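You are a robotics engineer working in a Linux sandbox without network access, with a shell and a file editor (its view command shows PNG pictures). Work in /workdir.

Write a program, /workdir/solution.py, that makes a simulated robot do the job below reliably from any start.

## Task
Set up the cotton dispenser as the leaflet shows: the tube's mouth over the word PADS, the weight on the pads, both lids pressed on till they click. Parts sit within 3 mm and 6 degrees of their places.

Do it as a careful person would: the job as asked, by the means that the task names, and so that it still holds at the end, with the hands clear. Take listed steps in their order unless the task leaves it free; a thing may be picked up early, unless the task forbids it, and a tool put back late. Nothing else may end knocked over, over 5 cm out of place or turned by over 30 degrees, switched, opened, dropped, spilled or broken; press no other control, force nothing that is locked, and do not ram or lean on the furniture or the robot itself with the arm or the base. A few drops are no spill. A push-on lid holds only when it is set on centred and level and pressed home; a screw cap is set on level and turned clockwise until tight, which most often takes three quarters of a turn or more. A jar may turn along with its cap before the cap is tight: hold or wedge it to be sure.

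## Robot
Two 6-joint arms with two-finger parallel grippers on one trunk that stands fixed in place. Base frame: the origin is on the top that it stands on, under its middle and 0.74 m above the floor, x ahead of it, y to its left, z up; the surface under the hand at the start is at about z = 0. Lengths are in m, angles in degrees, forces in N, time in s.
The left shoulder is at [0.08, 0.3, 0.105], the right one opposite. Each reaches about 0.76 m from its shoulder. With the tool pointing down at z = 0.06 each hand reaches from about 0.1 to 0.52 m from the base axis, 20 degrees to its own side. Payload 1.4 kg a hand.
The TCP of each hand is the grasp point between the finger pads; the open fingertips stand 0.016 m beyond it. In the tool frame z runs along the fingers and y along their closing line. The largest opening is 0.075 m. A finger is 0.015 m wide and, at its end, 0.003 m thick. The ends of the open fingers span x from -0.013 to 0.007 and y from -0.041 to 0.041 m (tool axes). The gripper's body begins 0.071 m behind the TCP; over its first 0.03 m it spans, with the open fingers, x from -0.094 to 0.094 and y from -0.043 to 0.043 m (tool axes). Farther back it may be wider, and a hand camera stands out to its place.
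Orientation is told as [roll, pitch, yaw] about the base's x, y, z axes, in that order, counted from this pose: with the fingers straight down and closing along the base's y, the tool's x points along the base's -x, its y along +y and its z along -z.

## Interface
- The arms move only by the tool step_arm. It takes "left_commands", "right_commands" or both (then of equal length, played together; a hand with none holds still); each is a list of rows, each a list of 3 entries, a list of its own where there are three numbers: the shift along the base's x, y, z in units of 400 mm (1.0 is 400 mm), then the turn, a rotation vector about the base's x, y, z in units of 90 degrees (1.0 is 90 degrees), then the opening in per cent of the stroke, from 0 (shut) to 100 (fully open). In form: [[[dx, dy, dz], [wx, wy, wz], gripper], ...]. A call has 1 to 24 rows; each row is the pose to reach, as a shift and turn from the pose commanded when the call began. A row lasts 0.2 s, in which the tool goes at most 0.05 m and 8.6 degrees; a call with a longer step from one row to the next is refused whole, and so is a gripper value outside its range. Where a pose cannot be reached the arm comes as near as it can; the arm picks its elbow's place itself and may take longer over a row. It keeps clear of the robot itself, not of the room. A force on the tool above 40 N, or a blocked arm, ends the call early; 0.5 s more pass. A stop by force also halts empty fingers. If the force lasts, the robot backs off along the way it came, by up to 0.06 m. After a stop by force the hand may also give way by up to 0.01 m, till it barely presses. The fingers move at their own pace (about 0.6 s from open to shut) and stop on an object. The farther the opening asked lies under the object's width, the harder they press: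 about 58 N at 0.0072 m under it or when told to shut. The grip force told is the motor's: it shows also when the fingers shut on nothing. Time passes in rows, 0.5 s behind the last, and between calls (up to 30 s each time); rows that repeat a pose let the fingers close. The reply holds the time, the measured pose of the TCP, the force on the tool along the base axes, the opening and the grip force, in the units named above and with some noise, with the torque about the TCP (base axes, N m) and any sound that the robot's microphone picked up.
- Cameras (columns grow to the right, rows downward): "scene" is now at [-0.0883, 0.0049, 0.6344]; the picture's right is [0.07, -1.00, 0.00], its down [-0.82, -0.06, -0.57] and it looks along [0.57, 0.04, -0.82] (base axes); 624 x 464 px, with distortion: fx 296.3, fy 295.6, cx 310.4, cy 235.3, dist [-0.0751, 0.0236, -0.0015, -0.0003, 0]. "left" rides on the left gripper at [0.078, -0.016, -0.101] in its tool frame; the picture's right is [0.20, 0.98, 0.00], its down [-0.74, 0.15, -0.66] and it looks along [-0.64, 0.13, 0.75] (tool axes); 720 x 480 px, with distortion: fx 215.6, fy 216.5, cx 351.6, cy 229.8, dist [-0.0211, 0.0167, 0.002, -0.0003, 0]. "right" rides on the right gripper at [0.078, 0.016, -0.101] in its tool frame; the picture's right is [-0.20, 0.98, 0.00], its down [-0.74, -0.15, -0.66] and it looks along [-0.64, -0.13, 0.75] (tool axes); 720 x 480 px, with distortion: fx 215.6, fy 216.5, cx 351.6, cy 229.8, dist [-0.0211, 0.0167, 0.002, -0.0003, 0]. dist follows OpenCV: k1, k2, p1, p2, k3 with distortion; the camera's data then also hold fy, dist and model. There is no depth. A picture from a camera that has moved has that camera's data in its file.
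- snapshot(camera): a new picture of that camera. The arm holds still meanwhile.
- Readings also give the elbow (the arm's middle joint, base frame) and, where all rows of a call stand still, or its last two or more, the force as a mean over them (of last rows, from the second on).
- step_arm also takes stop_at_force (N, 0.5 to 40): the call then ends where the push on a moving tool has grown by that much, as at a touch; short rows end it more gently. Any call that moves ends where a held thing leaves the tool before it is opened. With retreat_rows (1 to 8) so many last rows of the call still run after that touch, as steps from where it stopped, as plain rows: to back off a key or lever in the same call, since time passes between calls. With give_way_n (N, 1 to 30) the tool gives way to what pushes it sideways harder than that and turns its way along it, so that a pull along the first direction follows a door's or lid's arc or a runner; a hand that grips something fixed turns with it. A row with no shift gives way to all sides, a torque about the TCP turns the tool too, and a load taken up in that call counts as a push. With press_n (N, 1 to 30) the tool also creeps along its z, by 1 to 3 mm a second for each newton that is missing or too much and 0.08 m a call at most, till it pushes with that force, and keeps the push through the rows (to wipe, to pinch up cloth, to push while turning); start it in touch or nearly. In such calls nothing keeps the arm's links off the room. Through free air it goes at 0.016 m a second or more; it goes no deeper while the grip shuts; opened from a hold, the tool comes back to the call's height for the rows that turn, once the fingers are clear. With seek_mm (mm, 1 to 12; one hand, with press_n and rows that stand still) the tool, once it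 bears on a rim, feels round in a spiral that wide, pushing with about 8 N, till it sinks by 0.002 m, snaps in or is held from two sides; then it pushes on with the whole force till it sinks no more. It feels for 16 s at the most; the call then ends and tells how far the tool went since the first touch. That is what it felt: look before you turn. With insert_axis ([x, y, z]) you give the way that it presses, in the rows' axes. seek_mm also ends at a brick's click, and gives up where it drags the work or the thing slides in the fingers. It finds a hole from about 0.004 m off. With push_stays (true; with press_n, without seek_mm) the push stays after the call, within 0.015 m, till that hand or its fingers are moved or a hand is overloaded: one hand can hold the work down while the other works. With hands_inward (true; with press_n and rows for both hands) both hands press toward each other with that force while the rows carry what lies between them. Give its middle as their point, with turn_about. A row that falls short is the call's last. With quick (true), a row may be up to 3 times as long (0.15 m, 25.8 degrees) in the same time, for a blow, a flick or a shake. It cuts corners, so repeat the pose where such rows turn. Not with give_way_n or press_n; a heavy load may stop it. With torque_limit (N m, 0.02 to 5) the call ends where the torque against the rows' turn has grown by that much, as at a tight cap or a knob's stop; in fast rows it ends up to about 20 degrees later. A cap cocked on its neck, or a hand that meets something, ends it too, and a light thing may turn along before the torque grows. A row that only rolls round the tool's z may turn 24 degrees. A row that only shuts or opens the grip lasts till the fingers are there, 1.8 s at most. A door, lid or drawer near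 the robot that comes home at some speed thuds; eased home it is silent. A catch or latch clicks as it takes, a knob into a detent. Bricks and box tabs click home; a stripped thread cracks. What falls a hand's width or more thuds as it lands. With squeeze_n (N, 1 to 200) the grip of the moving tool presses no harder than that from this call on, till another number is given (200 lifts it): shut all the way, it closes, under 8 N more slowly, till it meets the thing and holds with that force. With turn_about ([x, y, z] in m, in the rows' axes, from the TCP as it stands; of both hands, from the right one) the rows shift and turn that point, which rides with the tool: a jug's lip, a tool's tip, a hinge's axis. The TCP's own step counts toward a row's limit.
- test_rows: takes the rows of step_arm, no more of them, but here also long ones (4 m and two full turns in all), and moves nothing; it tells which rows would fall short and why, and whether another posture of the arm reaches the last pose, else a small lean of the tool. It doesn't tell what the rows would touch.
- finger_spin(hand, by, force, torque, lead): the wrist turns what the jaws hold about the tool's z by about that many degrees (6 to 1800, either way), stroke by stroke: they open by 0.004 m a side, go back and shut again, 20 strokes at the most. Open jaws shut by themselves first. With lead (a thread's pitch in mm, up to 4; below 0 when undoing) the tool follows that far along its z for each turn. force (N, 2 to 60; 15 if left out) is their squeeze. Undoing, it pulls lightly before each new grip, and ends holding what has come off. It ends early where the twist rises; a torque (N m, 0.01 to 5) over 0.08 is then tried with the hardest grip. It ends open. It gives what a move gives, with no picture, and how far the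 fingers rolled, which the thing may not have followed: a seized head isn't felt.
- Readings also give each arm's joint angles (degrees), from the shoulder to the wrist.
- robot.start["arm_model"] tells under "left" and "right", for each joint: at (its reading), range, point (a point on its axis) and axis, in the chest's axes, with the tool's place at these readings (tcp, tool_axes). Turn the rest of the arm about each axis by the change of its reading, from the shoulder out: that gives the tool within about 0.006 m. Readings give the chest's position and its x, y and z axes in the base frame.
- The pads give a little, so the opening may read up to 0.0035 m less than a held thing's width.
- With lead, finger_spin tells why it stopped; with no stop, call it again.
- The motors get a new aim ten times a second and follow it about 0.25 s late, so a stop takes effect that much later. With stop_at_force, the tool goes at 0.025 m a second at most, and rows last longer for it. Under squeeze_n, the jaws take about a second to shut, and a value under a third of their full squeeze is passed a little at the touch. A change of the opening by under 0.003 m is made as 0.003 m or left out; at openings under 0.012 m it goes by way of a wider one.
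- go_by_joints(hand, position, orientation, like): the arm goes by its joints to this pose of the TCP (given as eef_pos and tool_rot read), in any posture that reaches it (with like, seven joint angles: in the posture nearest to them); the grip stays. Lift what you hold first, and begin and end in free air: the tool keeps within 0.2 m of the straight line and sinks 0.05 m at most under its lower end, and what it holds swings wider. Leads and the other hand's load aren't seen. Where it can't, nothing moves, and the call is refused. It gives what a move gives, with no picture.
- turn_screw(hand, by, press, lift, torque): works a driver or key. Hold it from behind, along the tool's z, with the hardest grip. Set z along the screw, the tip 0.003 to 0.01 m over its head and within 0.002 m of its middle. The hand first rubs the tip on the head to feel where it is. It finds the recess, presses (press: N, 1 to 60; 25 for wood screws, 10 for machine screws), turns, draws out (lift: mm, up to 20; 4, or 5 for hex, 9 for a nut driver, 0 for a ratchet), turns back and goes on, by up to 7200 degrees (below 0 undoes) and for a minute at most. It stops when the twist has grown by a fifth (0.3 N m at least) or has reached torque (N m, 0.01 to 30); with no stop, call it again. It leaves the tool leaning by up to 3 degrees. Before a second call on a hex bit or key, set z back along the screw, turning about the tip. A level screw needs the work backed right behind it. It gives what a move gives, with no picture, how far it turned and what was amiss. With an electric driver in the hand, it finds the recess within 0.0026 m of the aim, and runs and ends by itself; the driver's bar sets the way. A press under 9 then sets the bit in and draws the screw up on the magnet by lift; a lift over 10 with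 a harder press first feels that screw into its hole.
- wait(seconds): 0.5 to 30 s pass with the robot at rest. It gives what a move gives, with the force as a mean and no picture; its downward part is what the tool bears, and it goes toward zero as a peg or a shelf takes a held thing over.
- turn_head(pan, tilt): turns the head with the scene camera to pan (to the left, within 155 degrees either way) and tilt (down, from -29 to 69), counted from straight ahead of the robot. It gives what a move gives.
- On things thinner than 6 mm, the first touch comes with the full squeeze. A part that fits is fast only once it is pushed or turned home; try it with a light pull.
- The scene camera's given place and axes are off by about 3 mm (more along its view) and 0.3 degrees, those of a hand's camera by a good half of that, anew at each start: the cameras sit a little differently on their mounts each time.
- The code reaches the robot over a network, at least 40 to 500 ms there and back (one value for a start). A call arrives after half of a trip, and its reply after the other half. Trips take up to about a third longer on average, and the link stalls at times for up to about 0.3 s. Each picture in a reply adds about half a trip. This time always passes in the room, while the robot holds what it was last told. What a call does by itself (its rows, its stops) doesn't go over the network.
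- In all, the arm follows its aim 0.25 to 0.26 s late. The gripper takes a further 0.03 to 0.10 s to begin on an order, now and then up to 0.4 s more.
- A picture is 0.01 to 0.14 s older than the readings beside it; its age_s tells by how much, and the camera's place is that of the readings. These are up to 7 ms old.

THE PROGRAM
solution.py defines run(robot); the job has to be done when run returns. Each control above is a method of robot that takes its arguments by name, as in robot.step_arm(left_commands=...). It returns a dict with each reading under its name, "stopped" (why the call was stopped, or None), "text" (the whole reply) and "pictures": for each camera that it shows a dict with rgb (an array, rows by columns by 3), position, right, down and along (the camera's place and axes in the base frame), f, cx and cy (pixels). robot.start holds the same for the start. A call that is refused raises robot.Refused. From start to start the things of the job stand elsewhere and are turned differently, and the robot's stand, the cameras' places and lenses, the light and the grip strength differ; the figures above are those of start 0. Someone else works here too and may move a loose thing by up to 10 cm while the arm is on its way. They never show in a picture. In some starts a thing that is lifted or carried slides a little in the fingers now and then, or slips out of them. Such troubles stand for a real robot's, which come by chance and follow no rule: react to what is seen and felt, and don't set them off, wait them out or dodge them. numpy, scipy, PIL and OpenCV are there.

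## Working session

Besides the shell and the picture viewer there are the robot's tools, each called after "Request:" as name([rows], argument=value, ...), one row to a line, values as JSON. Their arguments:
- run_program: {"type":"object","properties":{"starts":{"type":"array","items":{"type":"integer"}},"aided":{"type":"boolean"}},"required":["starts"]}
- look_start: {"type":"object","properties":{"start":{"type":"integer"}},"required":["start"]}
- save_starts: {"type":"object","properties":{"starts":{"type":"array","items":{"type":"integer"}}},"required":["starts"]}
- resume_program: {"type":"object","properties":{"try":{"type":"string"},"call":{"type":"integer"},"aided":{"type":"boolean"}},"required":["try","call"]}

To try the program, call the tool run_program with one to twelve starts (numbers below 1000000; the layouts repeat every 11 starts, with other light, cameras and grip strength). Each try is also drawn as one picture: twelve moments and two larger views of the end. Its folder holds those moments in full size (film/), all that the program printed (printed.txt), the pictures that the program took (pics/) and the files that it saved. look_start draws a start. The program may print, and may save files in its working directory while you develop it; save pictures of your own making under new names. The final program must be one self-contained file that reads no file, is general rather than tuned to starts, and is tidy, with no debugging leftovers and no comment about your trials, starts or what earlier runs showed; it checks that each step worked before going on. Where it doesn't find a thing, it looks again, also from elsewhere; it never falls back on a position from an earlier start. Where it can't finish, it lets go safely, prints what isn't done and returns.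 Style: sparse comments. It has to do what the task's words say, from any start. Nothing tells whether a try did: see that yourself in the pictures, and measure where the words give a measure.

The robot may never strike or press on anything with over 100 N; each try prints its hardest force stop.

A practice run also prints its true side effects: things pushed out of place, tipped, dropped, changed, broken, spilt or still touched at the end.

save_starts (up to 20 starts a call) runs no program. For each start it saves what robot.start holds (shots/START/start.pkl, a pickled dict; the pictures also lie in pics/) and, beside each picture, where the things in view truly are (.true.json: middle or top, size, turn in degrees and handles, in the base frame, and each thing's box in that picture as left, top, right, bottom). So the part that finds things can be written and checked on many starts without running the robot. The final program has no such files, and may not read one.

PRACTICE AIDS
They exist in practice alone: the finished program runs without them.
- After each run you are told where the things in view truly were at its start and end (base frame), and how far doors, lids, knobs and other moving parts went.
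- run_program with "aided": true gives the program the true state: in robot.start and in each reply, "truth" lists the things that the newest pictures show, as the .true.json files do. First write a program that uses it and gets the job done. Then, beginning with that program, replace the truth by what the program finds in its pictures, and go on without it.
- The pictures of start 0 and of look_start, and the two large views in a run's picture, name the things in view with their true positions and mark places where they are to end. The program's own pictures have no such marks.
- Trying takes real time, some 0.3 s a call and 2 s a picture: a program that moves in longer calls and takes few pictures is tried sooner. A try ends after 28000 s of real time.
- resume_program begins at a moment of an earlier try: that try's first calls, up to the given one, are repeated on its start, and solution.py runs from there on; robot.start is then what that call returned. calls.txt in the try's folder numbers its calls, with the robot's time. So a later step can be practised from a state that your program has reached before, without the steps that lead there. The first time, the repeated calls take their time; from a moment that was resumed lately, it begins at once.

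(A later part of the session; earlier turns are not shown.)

```bash
cd /workdir && ls -la . src dev runs && cat src/a_geom.py src/b_shape.py src/c_parts.py
```

```text
.:
total 48
drwxr-xr-x  9 agent agent 4096 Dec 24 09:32 .
drwxr-xr-x 22 root  root  4096 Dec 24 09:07 ..
drwxr-xr-x  2 agent agent 4096 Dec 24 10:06 dev
drwxr-xr-x  2 agent agent 4096 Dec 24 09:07 pics
drwxr-xr-x 11 agent agent 4096 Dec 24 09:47 runs
drwxr-xr-x 22 agent agent 4096 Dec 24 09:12 shots
-rw-r--r--  1 agent agent 5126 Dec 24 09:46 solution.py
drwxr-xr-x  2 agent agent 4096 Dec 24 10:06 src
drwxr-xr-x  3 agent agent 4096 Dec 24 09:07 start0
-rw-r--r--  1 agent agent  829 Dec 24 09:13 tab.py
drwxr-xr-x  2 agent agent 4096 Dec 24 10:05 v

dev:
total 172
drwxr-xr-x 2 agent agent  4096 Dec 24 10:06 .
drwxr-xr-x 9 agent agent  4096 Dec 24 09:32 ..
-rw-r--r-- 1 agent agent  2497 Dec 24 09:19 a1.py
-rw-r--r-- 1 agent agent   661 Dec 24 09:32 a2.py
-rw-r--r-- 1 agent agent  2965 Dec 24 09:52 a3.py
-rw-r--r-- 1 agent agent  2083 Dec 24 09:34 a4.py
-rw-r--r-- 1 agent agent  1647 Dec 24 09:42 a5.py
-rw-r--r-- 1 agent agent  1023 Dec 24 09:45 a6.py
-rw-r--r-- 1 agent agent   881 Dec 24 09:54 a7.py
-rw-r--r-- 1 agent agent 43799 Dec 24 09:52 ba.pkl
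-rw-r--r-- 1 agent agent  1663 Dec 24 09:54 base.py
-rw-r--r-- 1 agent agent  1870 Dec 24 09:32 cal.py
-rw-r--r-- 1 agent agent  1215 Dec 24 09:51 crops.py
-rw-r--r-- 1 agent agent  1582 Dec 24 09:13 e1.py
-rw-r--r-- 1 agent agent  1213 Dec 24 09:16 e2.py
-rw-r--r-- 1 agent agent   997 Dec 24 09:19 e3.py
-rw-r--r-- 1 agent agent  2494 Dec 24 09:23 e4.py
-rw-r--r-- 1 agent agent  2095 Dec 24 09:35 e5.py
-rw-r--r-- 1 agent agent   623 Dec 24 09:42 e6.py
-rw-r--r-- 1 agent agent  1202 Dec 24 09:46 e7.py
-rw-r--r-- 1 agent agent   739 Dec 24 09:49 g1.py
-rw-r--r-- 1 agent agent  1751 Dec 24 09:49 g2.py
-rw-r--r-- 1 agent agent  2303 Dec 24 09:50 g3.py
-rw-r--r-- 1 agent agent  1019 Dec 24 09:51 g4.py
-rw-r--r-- 1 agent agent  3060 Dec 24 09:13 lib0.py
-rw-r--r-- 1 agent agent  3924 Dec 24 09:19 lib1.py
-rw-r--r-- 1 agent agent   804 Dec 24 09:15 mont.py
-rw-r--r-- 1 agent agent  1253 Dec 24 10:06 p1.py
-rw-r--r-- 1 agent agent  2542 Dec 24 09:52 par.py
-rw-r--r-- 1 agent agent   499 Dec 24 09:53 s1.py
-rw-r--r-- 1 agent agent   500 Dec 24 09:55 s2.py
-rw-r--r-- 1 agent agent  1597 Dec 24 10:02 s3.py
-rw-r--r-- 1 agent agent   513 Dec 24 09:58 s4.py

runs:
total 44
drwxr-xr-x 11 agent agent 4096 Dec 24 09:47 .
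drwxr-xr-x  9 agent agent 4096 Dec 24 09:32 ..
drwxr-xr-x  3 agent agent 4096 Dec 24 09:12 002_start1
drwxr-xr-x  4 agent agent 4096 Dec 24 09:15 003_start0
drwxr-xr-x  4 agent agent 4096 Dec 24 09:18 004_start0
drwxr-xr-x  4 agent agent 4096 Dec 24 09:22 005_start0
drwxr-xr-x  4 agent agent 4096 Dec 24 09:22 005_start2
drwxr-xr-x  4 agent agent 4096 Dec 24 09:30 006_start0
drwxr-xr-x  4 agent agent 4096 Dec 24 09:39 007_start0
drwxr-xr-x  4 agent agent 4096 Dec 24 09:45 008_start0
drwxr-xr-x  4 agent agent 4096 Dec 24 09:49 009_start0

src:
total 80
drwxr-xr-x 2 agent agent  4096 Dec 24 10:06 .
drwxr-xr-x 9 agent agent  4096 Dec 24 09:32 ..
-rw-r--r-- 1 agent agent  2536 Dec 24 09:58 a_geom.py
-rw-r--r-- 1 agent agent  5279 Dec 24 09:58 b_shape.py
-rw-r--r-- 1 agent agent  4080 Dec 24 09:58 c_parts.py
-rw-r--r-- 1 agent agent 12133 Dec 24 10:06 d_view.py
-rw-r--r-- 1 agent agent  4742 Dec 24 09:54 e_kin.py
-rw-r--r-- 1 agent agent  5003 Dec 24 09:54 f_world.py
-rw-r--r-- 1 agent agent  4929 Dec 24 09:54 g_arm.py
-rw-r--r-- 1 agent agent  6813 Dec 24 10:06 h_sight.py
-rw-r--r-- 1 agent agent  8349 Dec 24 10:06 i_plan.py
"""Assembles the cotton dispenser: tube, pads, weight, round lid, jar, buds, square lid, toner.

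Edge models of the parts are fitted to the pictures. One Kalman filter holds the parts' poses
together with the errors of arms and cameras, and every grasp and insertion is aimed by it.
Poses are 4x4 matrices in metres; a part's origin is the middle of its foot, its front is -y.
"""
from collections import namedtuple
from copy import copy
from itertools import combinations, product

import cv2
import numpy as np
from scipy.spatial.transform import Rotation

MM = 1e-3
DEG = np.pi / 180
UP = np.array([0.0, 0.0, 1.0])
DOWN = np.diag([-1.0, 1.0, -1.0])
SIDES = {'left': 1, 'right': -1}


class Trouble(Exception):
    """A step did not go as it should."""


# ---------------------------------------------------------------- geometry

def rot(v):
    return cv2.Rodrigues(np.asarray(v, float))[0]


def spin(axis, angle):
    R = np.zeros(np.shape(angle) + (3, 3))
    i, j = (axis + 1) % 3, (axis + 2) % 3
    R[..., axis, axis] = 1
    R[..., i, i] = R[..., j, j] = np.cos(angle)
    R[..., j, i], R[..., i, j] = np.sin(angle), -np.sin(angle)
    return R


def rotvec(R):
    return Rotation.from_matrix(R).as_rotvec()


def frame(p=(0, 0, 0), R=np.eye(3)):
    T = np.zeros(np.broadcast_shapes(np.shape(p)[:-1], np.shape(R)[:-2]) + (4, 4))
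    T[..., :3, :3], T[..., :3, 3], T[..., 3, 3] = R, p, 1
    return T


def upright(x, y, z=0.0, yaw=0.0):
    return frame((x, y, z), spin(2, yaw))


def twist(v):
    return frame(v[:3], rot(v[3:]))


def untwist(T):
    return np.r_[T[:3, 3], rotvec(T[:3, :3])]


def inv(T):
    return frame(-T[:3, :3].T @ T[:3, 3], T[:3, :3].T)


def adjoint(T):
    A = np.zeros((6, 6))
    A[:3, :3] = A[3:, 3:] = T[:3, :3]
    A[:3, 3:] = np.cross(T[:3, 3], T[:3, :3].T).T
    return A


def apply(T, P):
    return P @ np.swapaxes(T[..., :3, :3], -1, -2) + (T[:3, 3] if T.ndim == 2 else T[..., None, :3, 3])


def raised(T, dz):
    return frame(np.multiply.outer(dz, UP)) @ T


def sigmas(level, height, lean, yaw):
    """Standard deviations of a pose, from millimetres and degrees."""
    return np.array([level * MM, level * MM, height * MM, lean * DEG, lean * DEG, yaw * DEG])


def unit(v):
    return v / np.maximum(np.linalg.norm(v, axis=-1, keepdims=True), 1e-12)


def wrap(a, period=2 * np.pi):
    return (a + period / 2) % period - period / 2


def yaw_of(T):
    return np.arctan2(T[1, 0] - T[0, 1], T[0, 0] + T[1, 1])


def lean_of(T):
    return np.arccos(np.clip(T[2, 2], -1, 1))


# ---------------------------------------------------------------- models of the parts

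# Kinds of edge: steps to a brighter, bamboo, pink or teal inside; bright and teal lines; any step;
# and the edge of a top face, which is brighter than the wall under it.
BRIGHT, BAMBOO, PINK, TEAL, RIM, TRIM, STEP, TOP = range(8)
MIXES = np.float32([[0.33, 0.34, 0.33], [0.4, 0.5, -0.9], [0.6, -1.4, 0.8], [-0.7, 0.2, 0.5],
                    [0.33, 0.34, 0.33], [-1, 0.4, 0.3]])


class Shape:
    """Edges and opaque solids of a part, given in millimetres; skin is its outline's kind."""

    def __init__(self, spacing=4.0, skin=STEP):
        self.spacing, self.skin = spacing, skin
        self.rows = np.zeros((0, 12))
        self.barrels = []
        self.solids = []

    @staticmethod
    def _rows(P, along, out, kind, width, weight):
        one = np.ones((len(P), 1))
        return np.hstack([P * MM, along * one * MM, out * one, one * [kind, width * MM, weight]])

    def _line(self, a, b, out, kind, width=0.0, weight=1.0):
        a, b = np.array(a, float), np.array(b, float)
        n = max(1, round(np.linalg.norm(b - a) / self.spacing))
        P = a + np.outer((np.arange(n) + 0.5) / n, b - a)
        return self._rows(P, (b - a) / n, unit(np.array(out, float)), kind, width, weight)

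    def line(self, a, b, out, kind=STEP, width=0.0, weight=1.0):
        self.rows = np.vstack([self.rows, self._line(a, b, out, kind, width, weight)])
        return self

    def ring(self, r, z, kind=STEP, width=0.0, weight=1.0, at=(0, 0), arc=180.0, sign=1, rise=0):
        n = max(6, round(2 * arc * DEG * r / self.spacing))
        a = ((np.arange(n) + 0.5) / n * 2 - 1) * arc * DEG
        out = np.c_[np.sin(a), -np.cos(a), 0 * a]
        along = np.cross(UP, out) * 2 * arc * DEG * r / n
        rows = self._rows(out * r + [*at, z], along, UP * rise if rise else out * sign, kind, width, weight)
        self.rows = np.vstack([self.rows, rows])
        return self

    def rect(self, hx, hy, z, kind=STEP, width=0.0, weight=1.0, at=(0, 0), cut=1.0, sign=1):
        c = np.array([*at, z])
        for s in (-1, 1):
            self.line(c + [cut - hx, s * hy, 0], c + [hx - cut, s * hy, 0], (0, s * sign, 0), kind, width, weight)
            self.line(c + [s * hx, cut - hy, 0], c + [s * hx, hy - cut, 0], (s * sign, 0, 0), kind, width, weight)
        return self

    def window(self, r, arc, z0, z1, kind, width=0.0, weight=1.0):
        for s, z in ((1, z0), (-1, z1)):
            x, y = s * r * np.sin(arc * DEG), -r * np.cos(arc * DEG)
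            self.line((x, y, z0 + 1), (x, y, z1 - 1), (s * y, -s * x, 0), kind, width, weight)
            self.ring(r, z, kind, width, weight, arc=arc - 2, rise=s)
        return self

    def barrel(self, r, z0, z1, kind=STEP, weight=1.0, square=False):
        self.barrels.append((r, z0, z1, kind, weight, square))
        return self

    def solid(self, hx, hy, z0, z1):
        """A box, or a cylinder of radius hx where hy is 0."""
        self.solids.append(np.array([hx, hy, z0, z1]) * MM)
        return self

    def cylinder(self, r, z0, z1, weight=1.0, foot=1.0):
        if foot:
            self.ring(r, z0, weight=weight * foot)
        return self.ring(r, z1, TOP, weight=weight).barrel(r, z0, z1, weight=weight).solid(r, 0, z0, z1)

    def on_table(self):
        """The same shape where it is sure to be brighter than its own shadow."""
        shape = copy(self)
        shape.skin = BRIGHT if self.skin == STEP else self.skin
        return shape

    def edges(self, eye):
        """All edge samples, with the outlines of the upright walls as seen from eye."""
        rows = [self.rows]
        far, toward = np.hypot(*eye[:2]) / MM, np.arctan2(eye[1], eye[0])
        for r, z0, z1, kind, weight, square in self.barrels:
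            if far < 1.5 * r:
                continue
            if square:
                C = r * np.array([[1, 1], [1, -1], [-1, 1], [-1, -1.0]])
                d = eye[:2] / MM - C
                a = wrap(np.arctan2(d[:, 1], d[:, 0]) - toward)
                ends = C[[a.argmin(), a.argmax()]]
            else:
                a = toward + np.array([-1, 1]) * np.arccos(r / far)
                ends = r * np.c_[np.cos(a), np.sin(a)]
            rows += [self._line((*e, z0), (*e, z1), (*e, 0), kind, 0, weight) for e in ends]
        return np.vstack(rows)

    def hides(self, eye, P, shrink=0.0, reach=1.0):
        """Which rays from eye through the points P meet a solid before reach."""
        d = P - eye
        d = np.where(np.abs(d) < 1e-9, 1e-9, d)
        hit = np.zeros(len(P), bool)
        for hx, hy, z0, z1 in self.solids:
            spans = [(np.array([[z0 + shrink], [z1 - shrink]]) - eye[2]) / d[:, 2]]
            if hy:
                spans += [(np.array([[shrink - h], [h - shrink]]) - eye[i]) / d[:, i] for i, h in enumerate((hx, hy))]
            else:
                a, b = (d[:, :2] ** 2).sum(1), d[:, :2] @ eye[:2]
                root = np.sqrt(np.maximum(b * b - a * (eye[:2] @ eye[:2] - (hx - shrink) ** 2), 0))
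                spans.append(np.array([-b - root, -b + root]) / a)
            spans = np.array(spans)
            hit |= np.maximum(spans.min(1).max(0), 0) < np.minimum(spans.max(1).min(0), reach)
        return hit


class Part:
    """What is known of a part beforehand, given in millimetres and degrees.

    body: solids for collision checks. period: the turn after which it looks the same, 0 if round.
    home, seat: the part that takes it, and its place there. entry: height of that part's opening.
    tip: height of the fingertips in a grasp. width: between the jaws. squeeze: in newtons.
    """

    def __init__(self, name, shape, body, period, home=None, seat=(0, 0, 0), entry=0, tip=0, width=0, squeeze=0):
        self.name, self.shape, self.body, self.period = name, shape, np.array(body) * MM, period * DEG
        self.home, self.seat, self.entry = home, frame(np.array(seat) * MM), entry * MM
        self.tip, self.width, self.squeeze = tip * MM, width * MM, squeeze
        self.height, self.proof = self.body[:, 3].max(), 0.45 if shape.solids else 0.33
        self.radius = np.hypot(*self.body[:, :2].T).max()
        a = np.arange(8) * np.pi / 4
        around = np.c_[np.cos(a), np.sin(a)]
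        self.hull = np.array([(*p, z) for hx, hy, z0, z1 in self.body for z in np.linspace(z0, z1, 3)
                              for p in (around.round() * [hx, hy] if hy else around * hx)])


def block_shape():
    shape = Shape(6).rect(102, 46, 28, TOP, cut=6).rect(102, 46, 0.4, cut=6, weight=0.3).solid(102, 46, 0, 28)
    shape.ring(27.8, 28, BRIGHT, at=(-61.5, -0.4), sign=-1).ring(19.8, 28, BRIGHT, at=(66.25, -0.4), sign=-1)
    shape.rect(24.9, 24.9, 28, BRIGHT, at=(6.4, -0.4), sign=-1)
    for z, out in ((6.1, -1), (22.3, 1)):
        shape.line((-92, -46.2, z), (92, -46.2, z), (0, 0, out), BRIGHT, weight=0.5)
    return shape


def lid_shape():
    return Shape(3, BAMBOO).cylinder(8.2, 15.2, 27.4, 0.4, 0.5)


LEAFLETS = [Part('leaflet', Shape(10).rect(210, 148.5, 0, BRIGHT), [(212, 150, -40, 0)], 360) for _ in range(2)]
LEAFLET_STANCE = frame((0, 0, 0.138), spin(0, 58.7 * DEG))
BLOCK = Part('block', block_shape(), [(102, 46, 0, 28)], 360)
TUBE = Part('tube', Shape().ring(25.4, 118.2, RIM, 2.4).barrel(26.95, 6, 112, BRIGHT, 0.4)
            .ring(24.35, 18.1, BRIGHT, weight=0.4).window(26.95, 43.3, 18.7, 44.6, TRIM, 1.6, 1.3),
            [(27, 0, 0, 118)], 360, BLOCK, (-61.5, -0.4, 14), 28, tip=94, width=54, squeeze=30)
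PADS = Part('pad stack', Shape().cylinder(22.4, 2.3, 65.3, foot=0.7),
            [(22.5, 0, 0, 66)], 0, TUBE, (0, 0, 18), 118, tip=50, width=45, squeeze=20)
WEIGHT = Part('weight', Shape(3).ring(22.45, 7.3).solid(22.45, 0, 7.05, 7.3).solid(5.5, 0, 7.3, 22)
              .ring(6.6, 23, TOP, weight=0.4).solid(6.6, 0, 22, 23),
              [(23, 0, 0, 8), (7, 0, 8, 23)], 0, TUBE, (0, 0, 84), 118, tip=11, width=13, squeeze=40)
ROUND_LID = Part('round lid', lid_shape().cylinder(26.8, 7.5, 15.2).cylinder(21, 0, 7.5, 0.2),
                 [(27, 0, 0, 15), (8, 0, 15, 28)], 0, TUBE, (0, 0, 110.7), 118, tip=16.5, width=16, squeeze=40)
JAR = Part('jar', Shape(5).rect(22.55, 22.55, 88, RIM, 1.8).barrel(23.25, 5, 84, BRIGHT, 0.5, True)
           .rect(20.65, 20.65, 6.5, BRIGHT, weight=0.5),
           [(24, 24, 0, 88)], 90, BLOCK, (6.4, -0.4, 14), 28, tip=64, width=48, squeeze=30)
BUDS = Part('bud sheaf', Shape(3).ring(17.2, 22.5, PINK, rise=-1).ring(17.2, 51.7, PINK, rise=1)
            .barrel(17.2, 22.5, 51.7, PINK).solid(17.2, 0, 3, 70),
            [(18, 0, 0, 73)], 0, JAR, (0, 0, 6), 88, tip=52, width=35, squeeze=20)
SQUARE_LID = Part('square lid', lid_shape().rect(23.9, 23.9, 15.2, TOP).rect(23.9, 23.9, 8).solid(23.9, 23.9, 8, 15.2)
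                  .rect(19.5, 19.5, 0, weight=0.2).solid(19.5, 19.5, 0, 8),
                  [(24, 24, 0, 15), (8, 0, 15, 28)], 90, JAR, (0, 0, 80.5), 88, tip=16.5, width=16, squeeze=40)
TONER = Part('toner', Shape().ring(18.6, 2.3, TEAL).barrel(18.6, 3, 74, TEAL).solid(18.6, 0, 2.3, 76)
             .cylinder(11.85, 86.8, 106).window(18.7, 68.6, 28, 56, TEAL),
             [(19, 0, 0, 84), (12, 0, 84, 106)], 360, BLOCK, (66.25, -0.4, 14), 28, tip=88, width=24, squeeze=40)
STEPS = (TUBE, PADS, WEIGHT, ROUND_LID, JAR, BUDS, SQUARE_LID, TONER)
LIDS = (ROUND_LID, SQUARE_LID)
```

```bash
cd /workdir && cat src/d_view.py src/e_kin.py
```

```text
# ---------------------------------------------------------------- fitting models to pictures

Fit = namedtuple('Fit', 'pose info pull count quality strain')


class View:
    """One picture, and the fitting of edge models to it."""

    def __init__(self, name, picture):
        self.name = name
        rgb = np.asarray(picture['rgb'], np.float32)
        self.size = np.array(rgb.shape[1::-1])
        self.focal = np.array([picture['f'], picture.get('fy', picture['f'])])
        self.centre = np.array([picture['cx'], picture['cy']])
        self.dist = np.array(picture.get('dist', np.zeros(5)), float)
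        axes = np.c_[picture['right'], picture['down'], picture['along']]
        self.told = frame(picture['position'], Rotation.from_matrix(axes).as_matrix())
        grey = rgb.mean(2) + 1
        lit = grey > np.percentile(grey, 35)
        self.level = float(np.median(grey[lit]))
        self.rgb = cv2.GaussianBlur(rgb / np.median(rgb[lit] / grey[lit, None], 0), (0, 0), 0.6)
        grey = self.rgb.mean(2)
        self.noise = max(0.5, 1.48 * float(np.median(np.abs(grey[:, 2:] - grey[:, :-2])[lit[:, 2:]])))
        self.covered = np.zeros(grey.shape, np.uint8)

    def project(self, P):
        z = np.maximum(P[..., 2], 1e-3)
        x, y = np.clip(P[..., 0] / z, -4, 4), np.clip(P[..., 1] / z, -4, 4)
        k1, k2, p1, p2, k3 = self.dist
        r2 = x * x + y * y
        k = 1 + r2 * (k1 + r2 * (k2 + r2 * k3))
        u = x * k + 2 * p1 * x * y + p2 * (r2 + 2 * x * x)
        v = y * k + 2 * p2 * x * y + p1 * (r2 + 2 * y * y)
        return np.stack([u, v], -1) * self.focal + self.centre

    def sample(self, uv, image=None):
        image = self.rgb if image is None else image
        flat = uv.reshape(-1, 2).astype(np.float32)
        n = len(flat)
        grid = np.pad(flat, ((0, -n % 1024), (0, 0))).reshape(-1, 1024, 2)
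        out = cv2.remap(image, grid, None, cv2.INTER_LINEAR, borderMode=cv2.BORDER_REPLICATE)
        return out.reshape((-1,) + image.shape[2:])[:n].reshape(uv.shape[:-1] + image.shape[2:])

    def shows(self, P, uv, masked=True):
        seen = (P[..., 2] > 0.015) & (uv > 4).all(-1) & (uv < self.size - 5).all(-1)
        return seen & (self.sample(uv, self.covered) == 0) if masked else seen

    def cover(self, P, margin=2):
        """Marks the hull of the points P (camera frame) as hidden."""
        if len(P) and P[:, 2].min() > 0.005:
            hull = cv2.convexHull(np.clip(self.project(P), -4000, 4000).round().astype(np.int32))
            cv2.fillConvexPoly(self.covered, hull, 255)
            cv2.polylines(self.covered, [hull], True, 255, 2 * margin)

    def outline(self, shape, M, screens=(), masked=True, framed=True):
        """The edge samples of a shape at pose M (camera frame) that this picture can show."""
        eye = inv(M)[:3, 3]
        E = shape.edges(eye)
        P = apply(M, E[:, :3])
        seen = ~shape.hides(eye, E[:, :3], 0.1 * MM) & (self.shows(P, self.project(P), masked) | (not framed))
        for other, pose in screens:
            back = inv(pose)
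            seen &= ~other.hides(back[:3, 3], apply(back, P), -0.7 * MM, 0.98)
        ray = E[:, :3] - eye
        across = np.cross(unit(ray), unit(E[:, 3:6]))
        seen &= np.linalg.norm(across, axis=1) > 0.2
        pixel = unit(across) * (P[:, 2] ** 2 / np.linalg.norm(P, axis=1) / self.focal[0])[:, None]
        inner, crowded = np.ones(len(E), bool), np.zeros(len(E), bool)
        for s in (-1, 1):  # an inner edge right beside the outline can't be told from it
            near, far = (shape.hides(eye, E[:, :3] + s * k * pixel, reach=9) for k in (0.5, 3.0))
            crowded |= near & ~far
            inner &= near
        E[~inner & (E[:, 9] >= STEP), 9] = shape.skin
        E[E[:, 9] == TOP, 9] = BRIGHT
        return E[seen & ~(inner & crowded)]

    def trace(self, E, M):
        """Pixels, tangents, outward normals, line widths, and pixel motion per twist of the part."""
        R = M[:3, :3]
        P = apply(M, E[:, :3])
        uv = self.project(P)
        D = np.stack([self.project(P + 1e-5 * R[:, i]) - uv for i in range(3)], 2) / 1e-5
        along = np.einsum('nij,nj->ni', D, E[:, 3:6])
        normal = unit(along[:, ::-1] * [1, -1])
        out = np.einsum('ni,nij,nj->n', normal, D, E[:, 6:9])
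        normal *= np.where(out < 0, -1, 1)[:, None]
        gain = np.linalg.norm(np.einsum('ni,nij->nj', normal, D), axis=1)
        width = E[:, 10] * np.where(E[:, 9] == RIM, np.abs(out), gain)
        return uv, along, normal, width, np.concatenate([D, np.cross(E[:, None, :3], D)], 2)

    def contrast(self, kind, at, normal, width, along=None, image=None, reach=1.0):
        """Edge strength, in units of noise, at pixels at[sample, trial]."""
        out = np.zeros(at.shape[:2], np.float32)
        for k in np.unique(kind).astype(int):
            i = kind == k
            n = normal[i] if normal.ndim == 3 else normal[i, None]
            taps = [0] if along is None else [t * along[i, None] for t in (-0.4, -0.2, 0, 0.2, 0.4)]

            def colour(offset):
                return sum(self.sample(at[i] + offset * n + t, image) for t in taps) / len(taps)

            if k == STEP:
                d = colour(-reach) - colour(reach)
                grey = d @ MIXES[BRIGHT]
                out[i] = np.sqrt(np.maximum(2 * (d * d) @ MIXES[BRIGHT] - grey ** 2, 0))
            elif k < RIM:
                out[i] = (colour(-reach) - colour(reach)) @ MIXES[k]
            else:
                mix = MIXES[k]
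                w = width[i].reshape(i.sum(), -1, 1)
                middle = (colour(w / 4) + colour(-w / 4)) @ mix / 2
                a, b = (middle - colour(s * (w / 2 + 1.3 * reach)) @ mix for s in (-1, 1))
                out[i] = (a * b > 0) * ((a + b) / 2 - 0.25 * np.sign(a) * np.abs(a - b))
        return out / self.noise

    def match(self, E, M, reach):
        """For each sample: offset to the likeliest edge along its normal, trust in it, Jacobian."""
        uv, along, normal, width, J = self.trace(E, M)
        d = np.arange(-reach - 0.5, reach + 0.6, 0.5)
        c = self.contrast(E[:, 9], uv[:, None] + d[:, None] * normal[:, None], normal, width, along).clip(0)
        mid = c[:, 1:-1]
        peak = (mid >= c[:, :-2]) & (mid > c[:, 2:])
        merit = peak * mid / (mid + 8) * np.exp(-0.5 * (d[1:-1] / (0.7 * reach)) ** 2)
        i, k = np.arange(len(E)), merit.argmax(1) + 1
        a, b, e = c[i, k - 1], c[i, k], c[i, k + 1]
        offset = d[k] + 0.25 * np.clip((a - e) / np.minimum(a - 2 * b + e, -1e-6), -1, 1)
        trust = (merit.max(1) > 0) * b ** 3 / (b ** 3 + 2.2 ** 3)
        return offset, trust, np.einsum('ni,nij->nj', normal, J)

    def refine(self, shape, M0, prior, start, screens=(), masked=True, reaches=(4, 3, 2, 2)):
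        """Pulls the pose onto the nearest edges. Gives a Fit, or None where too little shows."""
        stiff, M = np.linalg.inv(prior), start
        for reach in reaches:
            E = self.outline(shape, M, screens, masked)
            if len(E) < 12:
                return None
            offset, trust, J = self.match(E, M, reach)
            away, step = untwist(inv(M0) @ M), np.zeros(6)
            for scale in np.geomspace(reach * 0.7, max(0.45, reach * 0.2), 5):
                agree = trust / (1 + ((offset - J @ step) / scale / 1.5) ** 2) ** 2
                w = agree * E[:, 11] / 0.6 ** 2
                step = np.linalg.solve(J.T * w @ J + stiff, J.T @ (w * offset) - stiff @ away)
            M = M @ twist(step)
        w *= min(1.0, 250 / max(w.sum(), 1e-6))
        away, info = untwist(inv(M0) @ M), J.T * w @ J
        return Fit(M, info, info @ away + J.T @ (w * (offset - J @ step)), len(E),
                   float(agree @ E[:, 11] / E[:, 11].sum()), float(away @ stiff @ away))

    def fit(self, shape, M, prior, screens=(), masked=True):
        """Best pose near M, where prior is the covariance of M's error as a twist of the part."""
        E = self.outline(shape, M, screens, masked)
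        if len(E) < 12:
            return None
        E = E[::len(E) // 130 + 1]
        uv, _, normal, width, J = self.trace(E, M)
        shift = J.mean(0)
        spread = shift @ prior @ shift.T
        span = np.minimum(3.2 * np.sqrt(np.diag(spread)), 60)
        starts = [M]
        if span.max() > 3:
            pitch = max(1.0, span.max() / 25)
            grid = np.stack(np.meshgrid(*(np.arange(-s, s + pitch, pitch) for s in span)), -1).reshape(-1, 2)
            pull = grid @ np.linalg.inv(spread)
            cost = (pull * grid).sum(1)
            grid, steps, cost = grid[cost < 12], pull[cost < 12] @ shift @ prior, cost[cost < 12]
            at = uv[:, None] + np.einsum('nij,kj->nki', J, steps)
            c = self.contrast(E[:, 9], at, normal, width, image=cv2.GaussianBlur(self.rgb, (0, 0), 1.1), reach=1.6)
            score = E[:, 11] @ (c / (np.abs(c) + 3)) / E[:, 11].sum() - 0.003 * cost
            for _ in range(3):
                if len(score) and score.max() > 0:
                    k = score.argmax()
                    starts.append(M @ twist(steps[k]))
                    score[np.linalg.norm(grid - grid[k], axis=1) < 4] = 0
        fits = [self.refine(shape, M, prior, s, screens, masked, (5, 4, 3) if span.max() > 12 else (3,)) for s in starts]
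        fits = [self.refine(shape, M, prior, f.pose, screens, masked, (2,)) for f in fits if f]
        best = max(filter(None, fits), key=lambda f: f.quality - 0.003 * f.strain, default=None)
        return best and self.refine(shape, M, prior, best.pose, screens, masked, (3, 2, 2))

    def support(self, shape, M):
        """Summed edge strength along the outline; each sample gives from -1 to 1 times its weight."""
        E = self.outline(shape, M)
        if not len(E):
            return 0.0
        uv, along, normal, width, _ = self.trace(E, M)
        c = self.contrast(E[:, 9], uv[:, None], normal, width, along)[:, 0]
        return E[:, 11] @ (c / (np.abs(c) + 2))

    def scan(self, shape, camera, stances, area, keep=12):
        """The likeliest poses of a shape that rests, in one of the stances, within a table area."""
        back, tile, found = inv(camera), 0.16 * camera[2, 3], []
        extent = np.ptp(shape.rows[:, :3], axis=0).max()
        blurred = {}
        for x in np.arange(area[0][0] + tile / 2, area[1][0] + tile / 2, tile):
            for y in np.arange(area[0][1] + tile / 2, area[1][1] + tile / 2, tile):
                middle = apply(back, np.array([x, y, 0.03]))
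                if middle[2] < 0.06 or (np.abs(self.project(middle) - self.centre) > 0.55 * self.size).any():
                    continue
                pixel = middle[2] / self.focal[0]
                blur = int(np.clip(extent / pixel / 45 + 0.5, 1, 3))
                if blur not in blurred:
                    blurred[blur] = cv2.GaussianBlur(self.rgb, (0, 0), 0.7 * blur)
                n = int(tile / (1.4 * blur * pixel)) + 1
                shifts = np.array([(i, j, 0) for i in range(n) for j in range(n)]) / n * tile - [tile / 2, tile / 2, 0]
                for stance in stances:
                    T = frame((x, y, 0)) @ stance
                    E = self.outline(shape, back @ T, framed=False)
                    if len(E) < 12:
                        continue
                    E = E[::len(E) // 60 + 1]
                    _, _, normal, width, _ = self.trace(E, back @ T)
                    P = apply(back, apply(T, E[:, :3])[:, None] + shifts).astype(np.float32)
                    at = self.project(P)
                    c = self.contrast(E[:, 9], at, normal, width, image=blurred[blur], reach=blur)
                    w = E[:, 11:] * self.shows(P, at)
                    score = (w * c / (np.abs(c) + 2)).sum(0) / np.maximum(w.sum(0), 0.7 * E[:, 11].sum())
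                    found.append((score.max(), frame(shifts[score.argmax()]) @ T))
        best = []
        for _, T in sorted(found, key=lambda f: -f[0]):
            if sum(np.linalg.norm(T[:3, 3] - B[:3, 3]) < 0.02 for B in best) < 2 and len(best) < keep:
                best.append(T)
        return best


# ---------------------------------------------------------------- kinematics

# Joints: swing, shoulder, elbow, wrist pitch, wrist tilt, roll. With all at zero the upper arm
# stands upright, the forearm points ahead and the tool down.
LIMITS = np.array([[-148, -88, -88, -178, -88, -118], [148, 118, 85, -2, 88, 118]]) * DEG
AXES = (2, 1, 1, 1, 0, 2)
LINKS = np.array([[20, 0, 0], [0, 0, 264], [245, 0, 60], [0, 0, -73.9], [0, 0, 0], [-44, 0, -166.3]]) * MM
ROOTS = {hand: np.array([0.06, 0.3 * side, 0.105]) for hand, side in SIDES.items()}


def skeleton(hand, q):
    """Tool pose, joint positions and joint axes; q may be a stack of postures."""
    R, p = np.eye(3), ROOTS[hand] + 0 * q[..., :3]
    points, axes = [], []
    for i, axis in enumerate(AXES):
        R = R @ spin(axis, q[..., i])
        points.append(p)
        axes.append(R[..., axis])
        p = p + R @ LINKS[i]
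    return frame(p, R @ DOWN), np.stack(points, -2), np.stack(axes, -2)


def forward(hand, q):
    return skeleton(hand, q)[0]


def inverse(hand, T):
    """Posture for a tool pose, or a stack of them; NaN where it is too far."""
    R = T[..., :3, :3] @ DOWN
    wrist = T[..., :3, 3] - R @ LINKS[5] - ROOTS[hand]
    swing = np.arctan2(wrist[..., 1], wrist[..., 0])
    R = spin(2, -swing) @ R
    pitch = np.arctan2(R[..., 0, 2], R[..., 2, 2])
    x = np.hypot(wrist[..., 0], wrist[..., 1]) - LINKS[0, 0] - LINKS[3, 2] * np.sin(pitch)
    z = wrist[..., 2] - LINKS[3, 2] * np.cos(pitch)
    upper, fore, span = LINKS[1, 2], np.linalg.norm(LINKS[2]), np.hypot(x, z)
    with np.errstate(invalid='ignore'):
        shoulder = np.arctan2(x, z) - np.arccos((upper ** 2 + span ** 2 - fore ** 2) / (2 * upper * span))
        elbow = np.arccos((span ** 2 - upper ** 2 - fore ** 2) / (2 * upper * fore)) - np.arctan2(*LINKS[2, ::2])
    return np.stack([swing, shoulder, elbow, pitch - shoulder - elbow,
                     -np.arcsin(np.clip(R[..., 1, 2], -1, 1)), np.arctan2(R[..., 1, 0], R[..., 1, 1])], -1)


def jacobian(hand, q, point):
    """Motion of a point of the tool, and the tool's turn, per turn of each joint."""
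    T, points, axes = skeleton(hand, q)
    return np.c_[np.cross(axes, apply(T, point) - points), axes].T


def leeway(q):
    """Angle left to the nearest joint limit."""
    return np.nan_to_num(np.minimum(q - LIMITS[0], LIMITS[1] - q), nan=-1.0).min(-1)


def pointing(yaw, tilt):
    """Tool axes with the jaws closing level and the fingers leaning toward yaw by tilt."""
    return spin(2, yaw) @ spin(1, -tilt) @ DOWN


# ---------------------------------------------------------------- the robot's own shape

STROKE = 75 * MM
TIP = np.array([0, 0, 16 * MM])
FINGER_OUTLINE = np.array([[5.4, 24.4, -50.5], [5.4, 8, -11.3], [5, 3.5, 16], [5, 0.7, 16], [-5.5, 0.7, 16.3],
                           [-18.5, 0.7, 2.5], [-51, 2.8, -33.7]])
FINGER_ROOT = np.array([[6, 25, -70], [6, 0, -70], [-75, 0, -60], [-75, 25, -60]])


def fingers(points, width):
    """A finger's points (mm, y from its inner face) on both jaws."""
    return [(points + [0, width / MM / 2, 0]) * [1, side, 1] for side in (-1, 1)]


def finger_shape(width):
    shape = Shape(3)
    for side, P in zip((-1, 1), fingers(FINGER_OUTLINE, width)):
        for k in range(len(P) - 1):
            shape.line(P[k], P[k + 1], (0, side * np.sign(k - 2), -(k == 2)), BRIGHT)
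    return shape


def gripper_hulls(width):
    """Convex pieces of the gripper as its own camera sees it."""
    pieces = fingers(FINGER_OUTLINE[1:6], width) + fingers(np.r_[FINGER_OUTLINE[[0, 1, 5]], FINGER_ROOT], width)
    return [P * MM for P in pieces + [np.array(list(product((6, -94), (-45, 45), (-60, -130))))]]


def balls(hand, q, width):
    """Centres (for a stack of postures) and radii of balls that fill the arm and the gripper."""
    finger = np.array([[3, 2, 14], [-3, 2, 14], [3, 4, 2], [-15, 3, 2], [3, 6, -11], [-27, 5, -11], [3, 12, -25],
                       [-18, 12, -25], [-40, 10, -25], [3, 20, -42], [-26, 20, -42], [-55, 18, -42]])
    groups = [(np.vstack(fingers(finger, width)), 2),
              (np.vstack(fingers(np.array([[x, 14, -58] for x in (-6, -31, -56, -81)]), width)), 13),
              ([(x, y, -75) for x in (-9, -44, -79) for y in (-29, 0, 29)], 17),
              ([(-44, 0, z) for z in (-110, -145, -180)], 36),
              ([(84, -17 * SIDES[hand], -109), (30, -8 * SIDES[hand], -120)], 29)]
    T, joints, _ = skeleton(hand, q)
    links = [joints[:, [i]] * (1 - t) + joints[:, [i + 1]] * t for i in (2, 1) for t in np.linspace(1, 0.2, 5)]
    centres = np.concatenate([apply(T, np.vstack([P for P, _ in groups]) * MM)] + links, 1)
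    return centres, np.array([r for P, r in groups for _ in P] + [45] * len(links)) * MM
```

```bash
cd /workdir && cat src/f_world.py src/g_arm.py
```

```text
# ---------------------------------------------------------------- where everything is

class World:
    """Kalman filter over a tree of poses: the parts, the cameras, and the arms with their errors."""

    WANDER = sigmas(1.0, 1.0, 0.25, 0.25)

    def __init__(self):
        self.slot, self.parent, self.told, self.value = {}, {}, {}, {}
        self.posture, self.heading = {}, {}
        self.cov = np.zeros((0, 0))
        self.put('scene', np.eye(4), sigmas(3.5, 7, 0.35, 0.35))

    def add_arm(self, hand, q, mount):
        self.posture[hand], self.heading[hand], self.told[hand] = q, np.zeros(6), mount
        self.put((hand, 'zero'), np.zeros(6), np.array([1.2, 1.2, 1.2, 2.2, 2.2, 2.2]) * DEG)
        self.put((hand, 'play'), np.array([-0.2, 0, 0, 0, -0.2, -0.1]) * DEG, np.full(6, 0.1 * DEG))
        self.put((hand, 'root'), frame(ROOTS[hand]), sigmas(7, 6, 0.7, 0.7))
        self.put((hand, 'tool'), np.eye(4), self.WANDER, (hand, 'root'))
        self.put(hand, np.eye(4), sigmas(1.8, 3.5, 0.2, 0.2), (hand, 'tool'))

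    def put(self, key, value, sigma, parent=None):
        if key not in self.slot:
            self.slot[key] = slice(len(self.cov), len(self.cov) + 6)
            self.cov = np.pad(self.cov, (0, 6))
        i = self.slot[key]
        self.cov[i] = self.cov[:, i] = 0
        self.cov[i, i] = np.diag(sigma ** 2)
        self.parent[key], self.value[key] = parent, value

    def forget(self, part):
        for other in self.parts():
            if self.parent[other] is part:
                self.attach(other, None)
        self.value.pop(part, None)
        self.parent[part] = None

    def parts(self):
        return [key for key in self.value if isinstance(key, Part)]

    def offset(self, hand):
        return self.value[hand, 'zero'] + self.value[hand, 'play'] * self.heading[hand]

    def chain(self, key):
        """A pose in the base frame, and its twist per error of the state."""
        if key is None:
            return np.eye(4), np.zeros((6, len(self.cov)))
        T, J = self.chain(self.parent[key])
        if isinstance(key, tuple) and key[1] == 'tool':
            hand = key[0]
            tool, points, axes = skeleton(hand, self.posture[hand] + self.offset(hand))
            T = T @ frame(-ROOTS[hand])
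            J[:, self.slot[hand, 'zero']] = adjoint(T) @ np.c_[np.cross(points, axes), axes].T
            J[:, self.slot[hand, 'play']] = J[:, self.slot[hand, 'zero']] * self.heading[hand]
            T = T @ tool
        T = T @ self.told.get(key, np.eye(4)) @ self.value[key]
        J[:, self.slot[key]] = adjoint(T)
        return T, J

    def pose(self, key):
        return self.chain(key)[0]

    def relative(self, base, key):
        (A, Ja), (B, Jb) = self.chain(base), self.chain(key)
        return inv(A) @ B, adjoint(inv(B)) @ (Jb - Ja)

    def stand(self, hand):
        return self.value[hand, 'root'] @ frame(-ROOTS[hand])

    def aim(self, hand, T):
        """The joint readings with which the tool truly is at T."""
        return inverse(hand, inv(self.stand(hand)) @ T @ inv(self.value[hand, 'tool'])) - self.offset(hand)

    def reach(self, hand, q):
        return self.stand(hand) @ forward(hand, q + self.offset(hand)) @ self.value[hand, 'tool']

    def move(self, hand, q, heading):
        """New joint readings; the error that the arm's model leaves over fades with the way gone."""
        key = hand, 'tool'
        keep, i = np.exp(-np.linalg.norm(q - self.posture[hand]) / (50 * DEG)), self.slot[key]
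        self.value[key] = twist(keep * untwist(self.value[key]))
        self.cov[i] *= keep
        self.cov[:, i] *= keep
        self.cov[i, i] += np.diag(self.WANDER ** 2) * (1 - keep ** 2)
        self.posture[hand], self.heading[hand] = q, heading

    def jolt(self, key, sigma, height=0.0):
        """Covariance of a disturbance along the base's axes, about a point on the part's axis."""
        A = adjoint(frame(UP * height, self.pose(key)[:3, :3].T))
        return A * sigma ** 2 @ A.T

    def loosen(self, key, cov):
        self.cov[self.slot[key], self.slot[key]] += cov

    def attach(self, key, parent):
        self.value[key], H = self.relative(parent, key)
        self.parent[key] = parent
        self.cov[self.slot[key]] = H @ self.cov
        self.cov[:, self.slot[key]] = self.cov @ H.T

    def update(self, H, info, pull, floor=0.0):
        gain = self.cov @ H.T @ np.linalg.inv(np.eye(len(H)) + info @ (H @ self.cov @ H.T + floor))
        step = gain @ pull
        self.cov -= gain @ info @ H @ self.cov
        self.cov = (self.cov + self.cov.T) / 2
        for key, value in self.value.items():
            d = step[self.slot[key]]
            self.value[key] = value + d if value.ndim == 1 else value @ twist(d)

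    def assume(self, base, key, T, sigma):
        """Takes in that the pose of key on base is T, within sigma."""
        M, H = self.relative(base, key)
        self.update(H, np.diag(sigma ** -2), untwist(inv(M) @ T) / sigma ** 2)


# ---------------------------------------------------------------- driving an arm

class Arm:
    """Drives one arm through postures, with each joint's command led ahead by its friction."""

    STIFFNESS = np.array([80.0, 80, 80, 10, 10, 10])

    def __init__(self, robot, hand, world):
        self.robot, self.hand, self.world, self.tool = robot, hand, world, (hand, 'tool')
        self.heading, self.drag = np.zeros(6), np.zeros((2, 6))
        self.read(robot.start)
        self.command, self.opening, self.heard = self.pose, self.width, ''
        world.add_arm(hand, self.q, inv(self.pose) @ View(hand, robot.start['pictures'][hand]).told)

    def read(self, reply):
        turn = Rotation.from_euler('xyz', reply[self.hand + '_tool_rot'], degrees=True).as_matrix()
        self.pose = frame(reply[self.hand + '_eef_pos'], turn @ DOWN)
        self.q = inverse(self.hand, self.pose)
        self.width, self.force = reply[self.hand + '_width'], np.array(reply[self.hand + '_force'])

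    def rows(self, poses):
        grip = float(np.clip(100 * self.opening / STROKE, 0, 100))
        return {self.hand + '_commands': [
            [((T - self.command)[:3, 3] / 0.4).tolist(),
             (rotvec(T[:3, :3] @ self.command[:3, :3].T) / (90 * DEG)).tolist(), grip] for T in poses]}

    def can_reach(self, postures):
        return 'fall short' not in self.robot.test_rows(**self.rows(forward(self.hand, postures)))['text']

    def send(self, postures, **options):
        poses = [self.command]
        for T in forward(self.hand, np.array(postures)):
            last, way = poses[-1], untwist(inv(poses[-1]) @ T)
            n = int(max(np.linalg.norm(way[:3]) / 0.048, np.linalg.norm(way[3:]) / (8.3 * DEG))) + 1
            poses += [last @ twist(way * (k + 1) / n) for k in range(n)]
        for i in range(1, len(poses), 24):
            reply = self.robot.step_arm(**self.rows(poses[i:i + 24]), **options)
            self.read(reply)
            self.world.move(self.hand, self.q, self.heading)
            self.heard += reply['text']
            self.command = self.pose if reply['stopped'] else poses[i:i + 24][-1]
            if reply['stopped']:
                raise Trouble(f"the {self.hand} arm was stopped ({reply['stopped']})")

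    def lead(self, q, way):
        """The command under which joints that come the given way (0: at rest) stop at q."""
        T, joints, _ = skeleton(self.hand, q * [0, 1, 1, 1, 1, 1])
        load = abs(np.dot([2.0, 2.3, 1.1], np.r_[joints[2:4, 0], T[0, 3]] - joints[1, 0]))
        friction = np.array([0.45, 0.15 + load, 1.25, 1.2, 1.05, 0.9]) * DEG
        return q + way * friction + (self.drag[0] * (1 - way) + self.drag[1] * (1 + way)) / 2

    def learn(self, goal, way):
        miss = np.clip(goal - self.q, -DEG, DEG)
        self.drag = np.clip(self.drag + 0.6 * miss * [way < 0, way > 0], -1.5 * DEG, 1.5 * DEG)

    def follow(self, path, pace=0.03, free=True):
        """Goes through the postures, easing in and out; pace is the longest row."""
        path = np.vstack([self.q, path])
        shift = np.linalg.norm(np.diff(forward(self.hand, path)[:, :3, 3], axis=0), axis=1)
        gone = np.r_[0, np.cumsum(np.maximum(shift, 0.25 * np.abs(np.diff(path, axis=0)).max(1)) + 1e-9)]
        n = int(gone[-1] / pace) + 3
        speed = np.minimum(np.minimum(np.arange(n), np.arange(n)[::-1]) + 1, 3)
        at = np.r_[0, np.cumsum(speed)] / speed.sum() * gone[-1]
        path = np.array([np.interp(at, gone, joint) for joint in path.T]).T
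        ways = np.sign(np.diff(path, axis=0)) * (np.ptp(path, axis=0) > 0.25 * DEG)
        rows = [self.lead(q, way) for q, way in zip(path[1:], ways)]
        self.heading = np.where(ways[-1], ways[-1], self.heading)
        self.send(rows + rows[-1:] * 2 + [self.lead(path[-1], 0)])
        if free:
            self.learn(path[-1], ways[-1] * (ways[-1] * (path[-1] - path[-6:][0]) > 0.7 * DEG))

    def stroke(self, goal, way):
        """Backs joints off and runs them up to the goal: from rest they would stick, then jump."""
        self.heading = np.where(way, way, self.heading)
        self.send([self.lead(goal - way * 0.8 * DEG, -way)] * 2 + [self.lead(goal, way)] * 3 + [self.lead(goal, 0)])
        self.learn(goal, way)

    def bow(self, angle, push=0.0):
        """Turns the shoulder alone, then bears down with push newtons; the other joints hold."""
        way = np.eye(6)[1] * np.sign(angle)
        brace = -push * jacobian(self.hand, self.q, TIP)[2] / self.STIFFNESS
        rows = [self.lead(self.q + way * abs(angle) * t, way) + brace * t for t in (0.3, 0.7, 1, 1, 1)]
        self.heading = np.where(way, way, self.heading)
        self.send(rows + [self.lead(self.q + way * abs(angle) / 2, 0)])

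    def grip(self, opening, squeeze=None):
        self.opening = min(opening, STROKE)
        self.send([self.lead(self.q, 0)] * 3, **({'squeeze_n': squeeze} if squeeze else {}))
```

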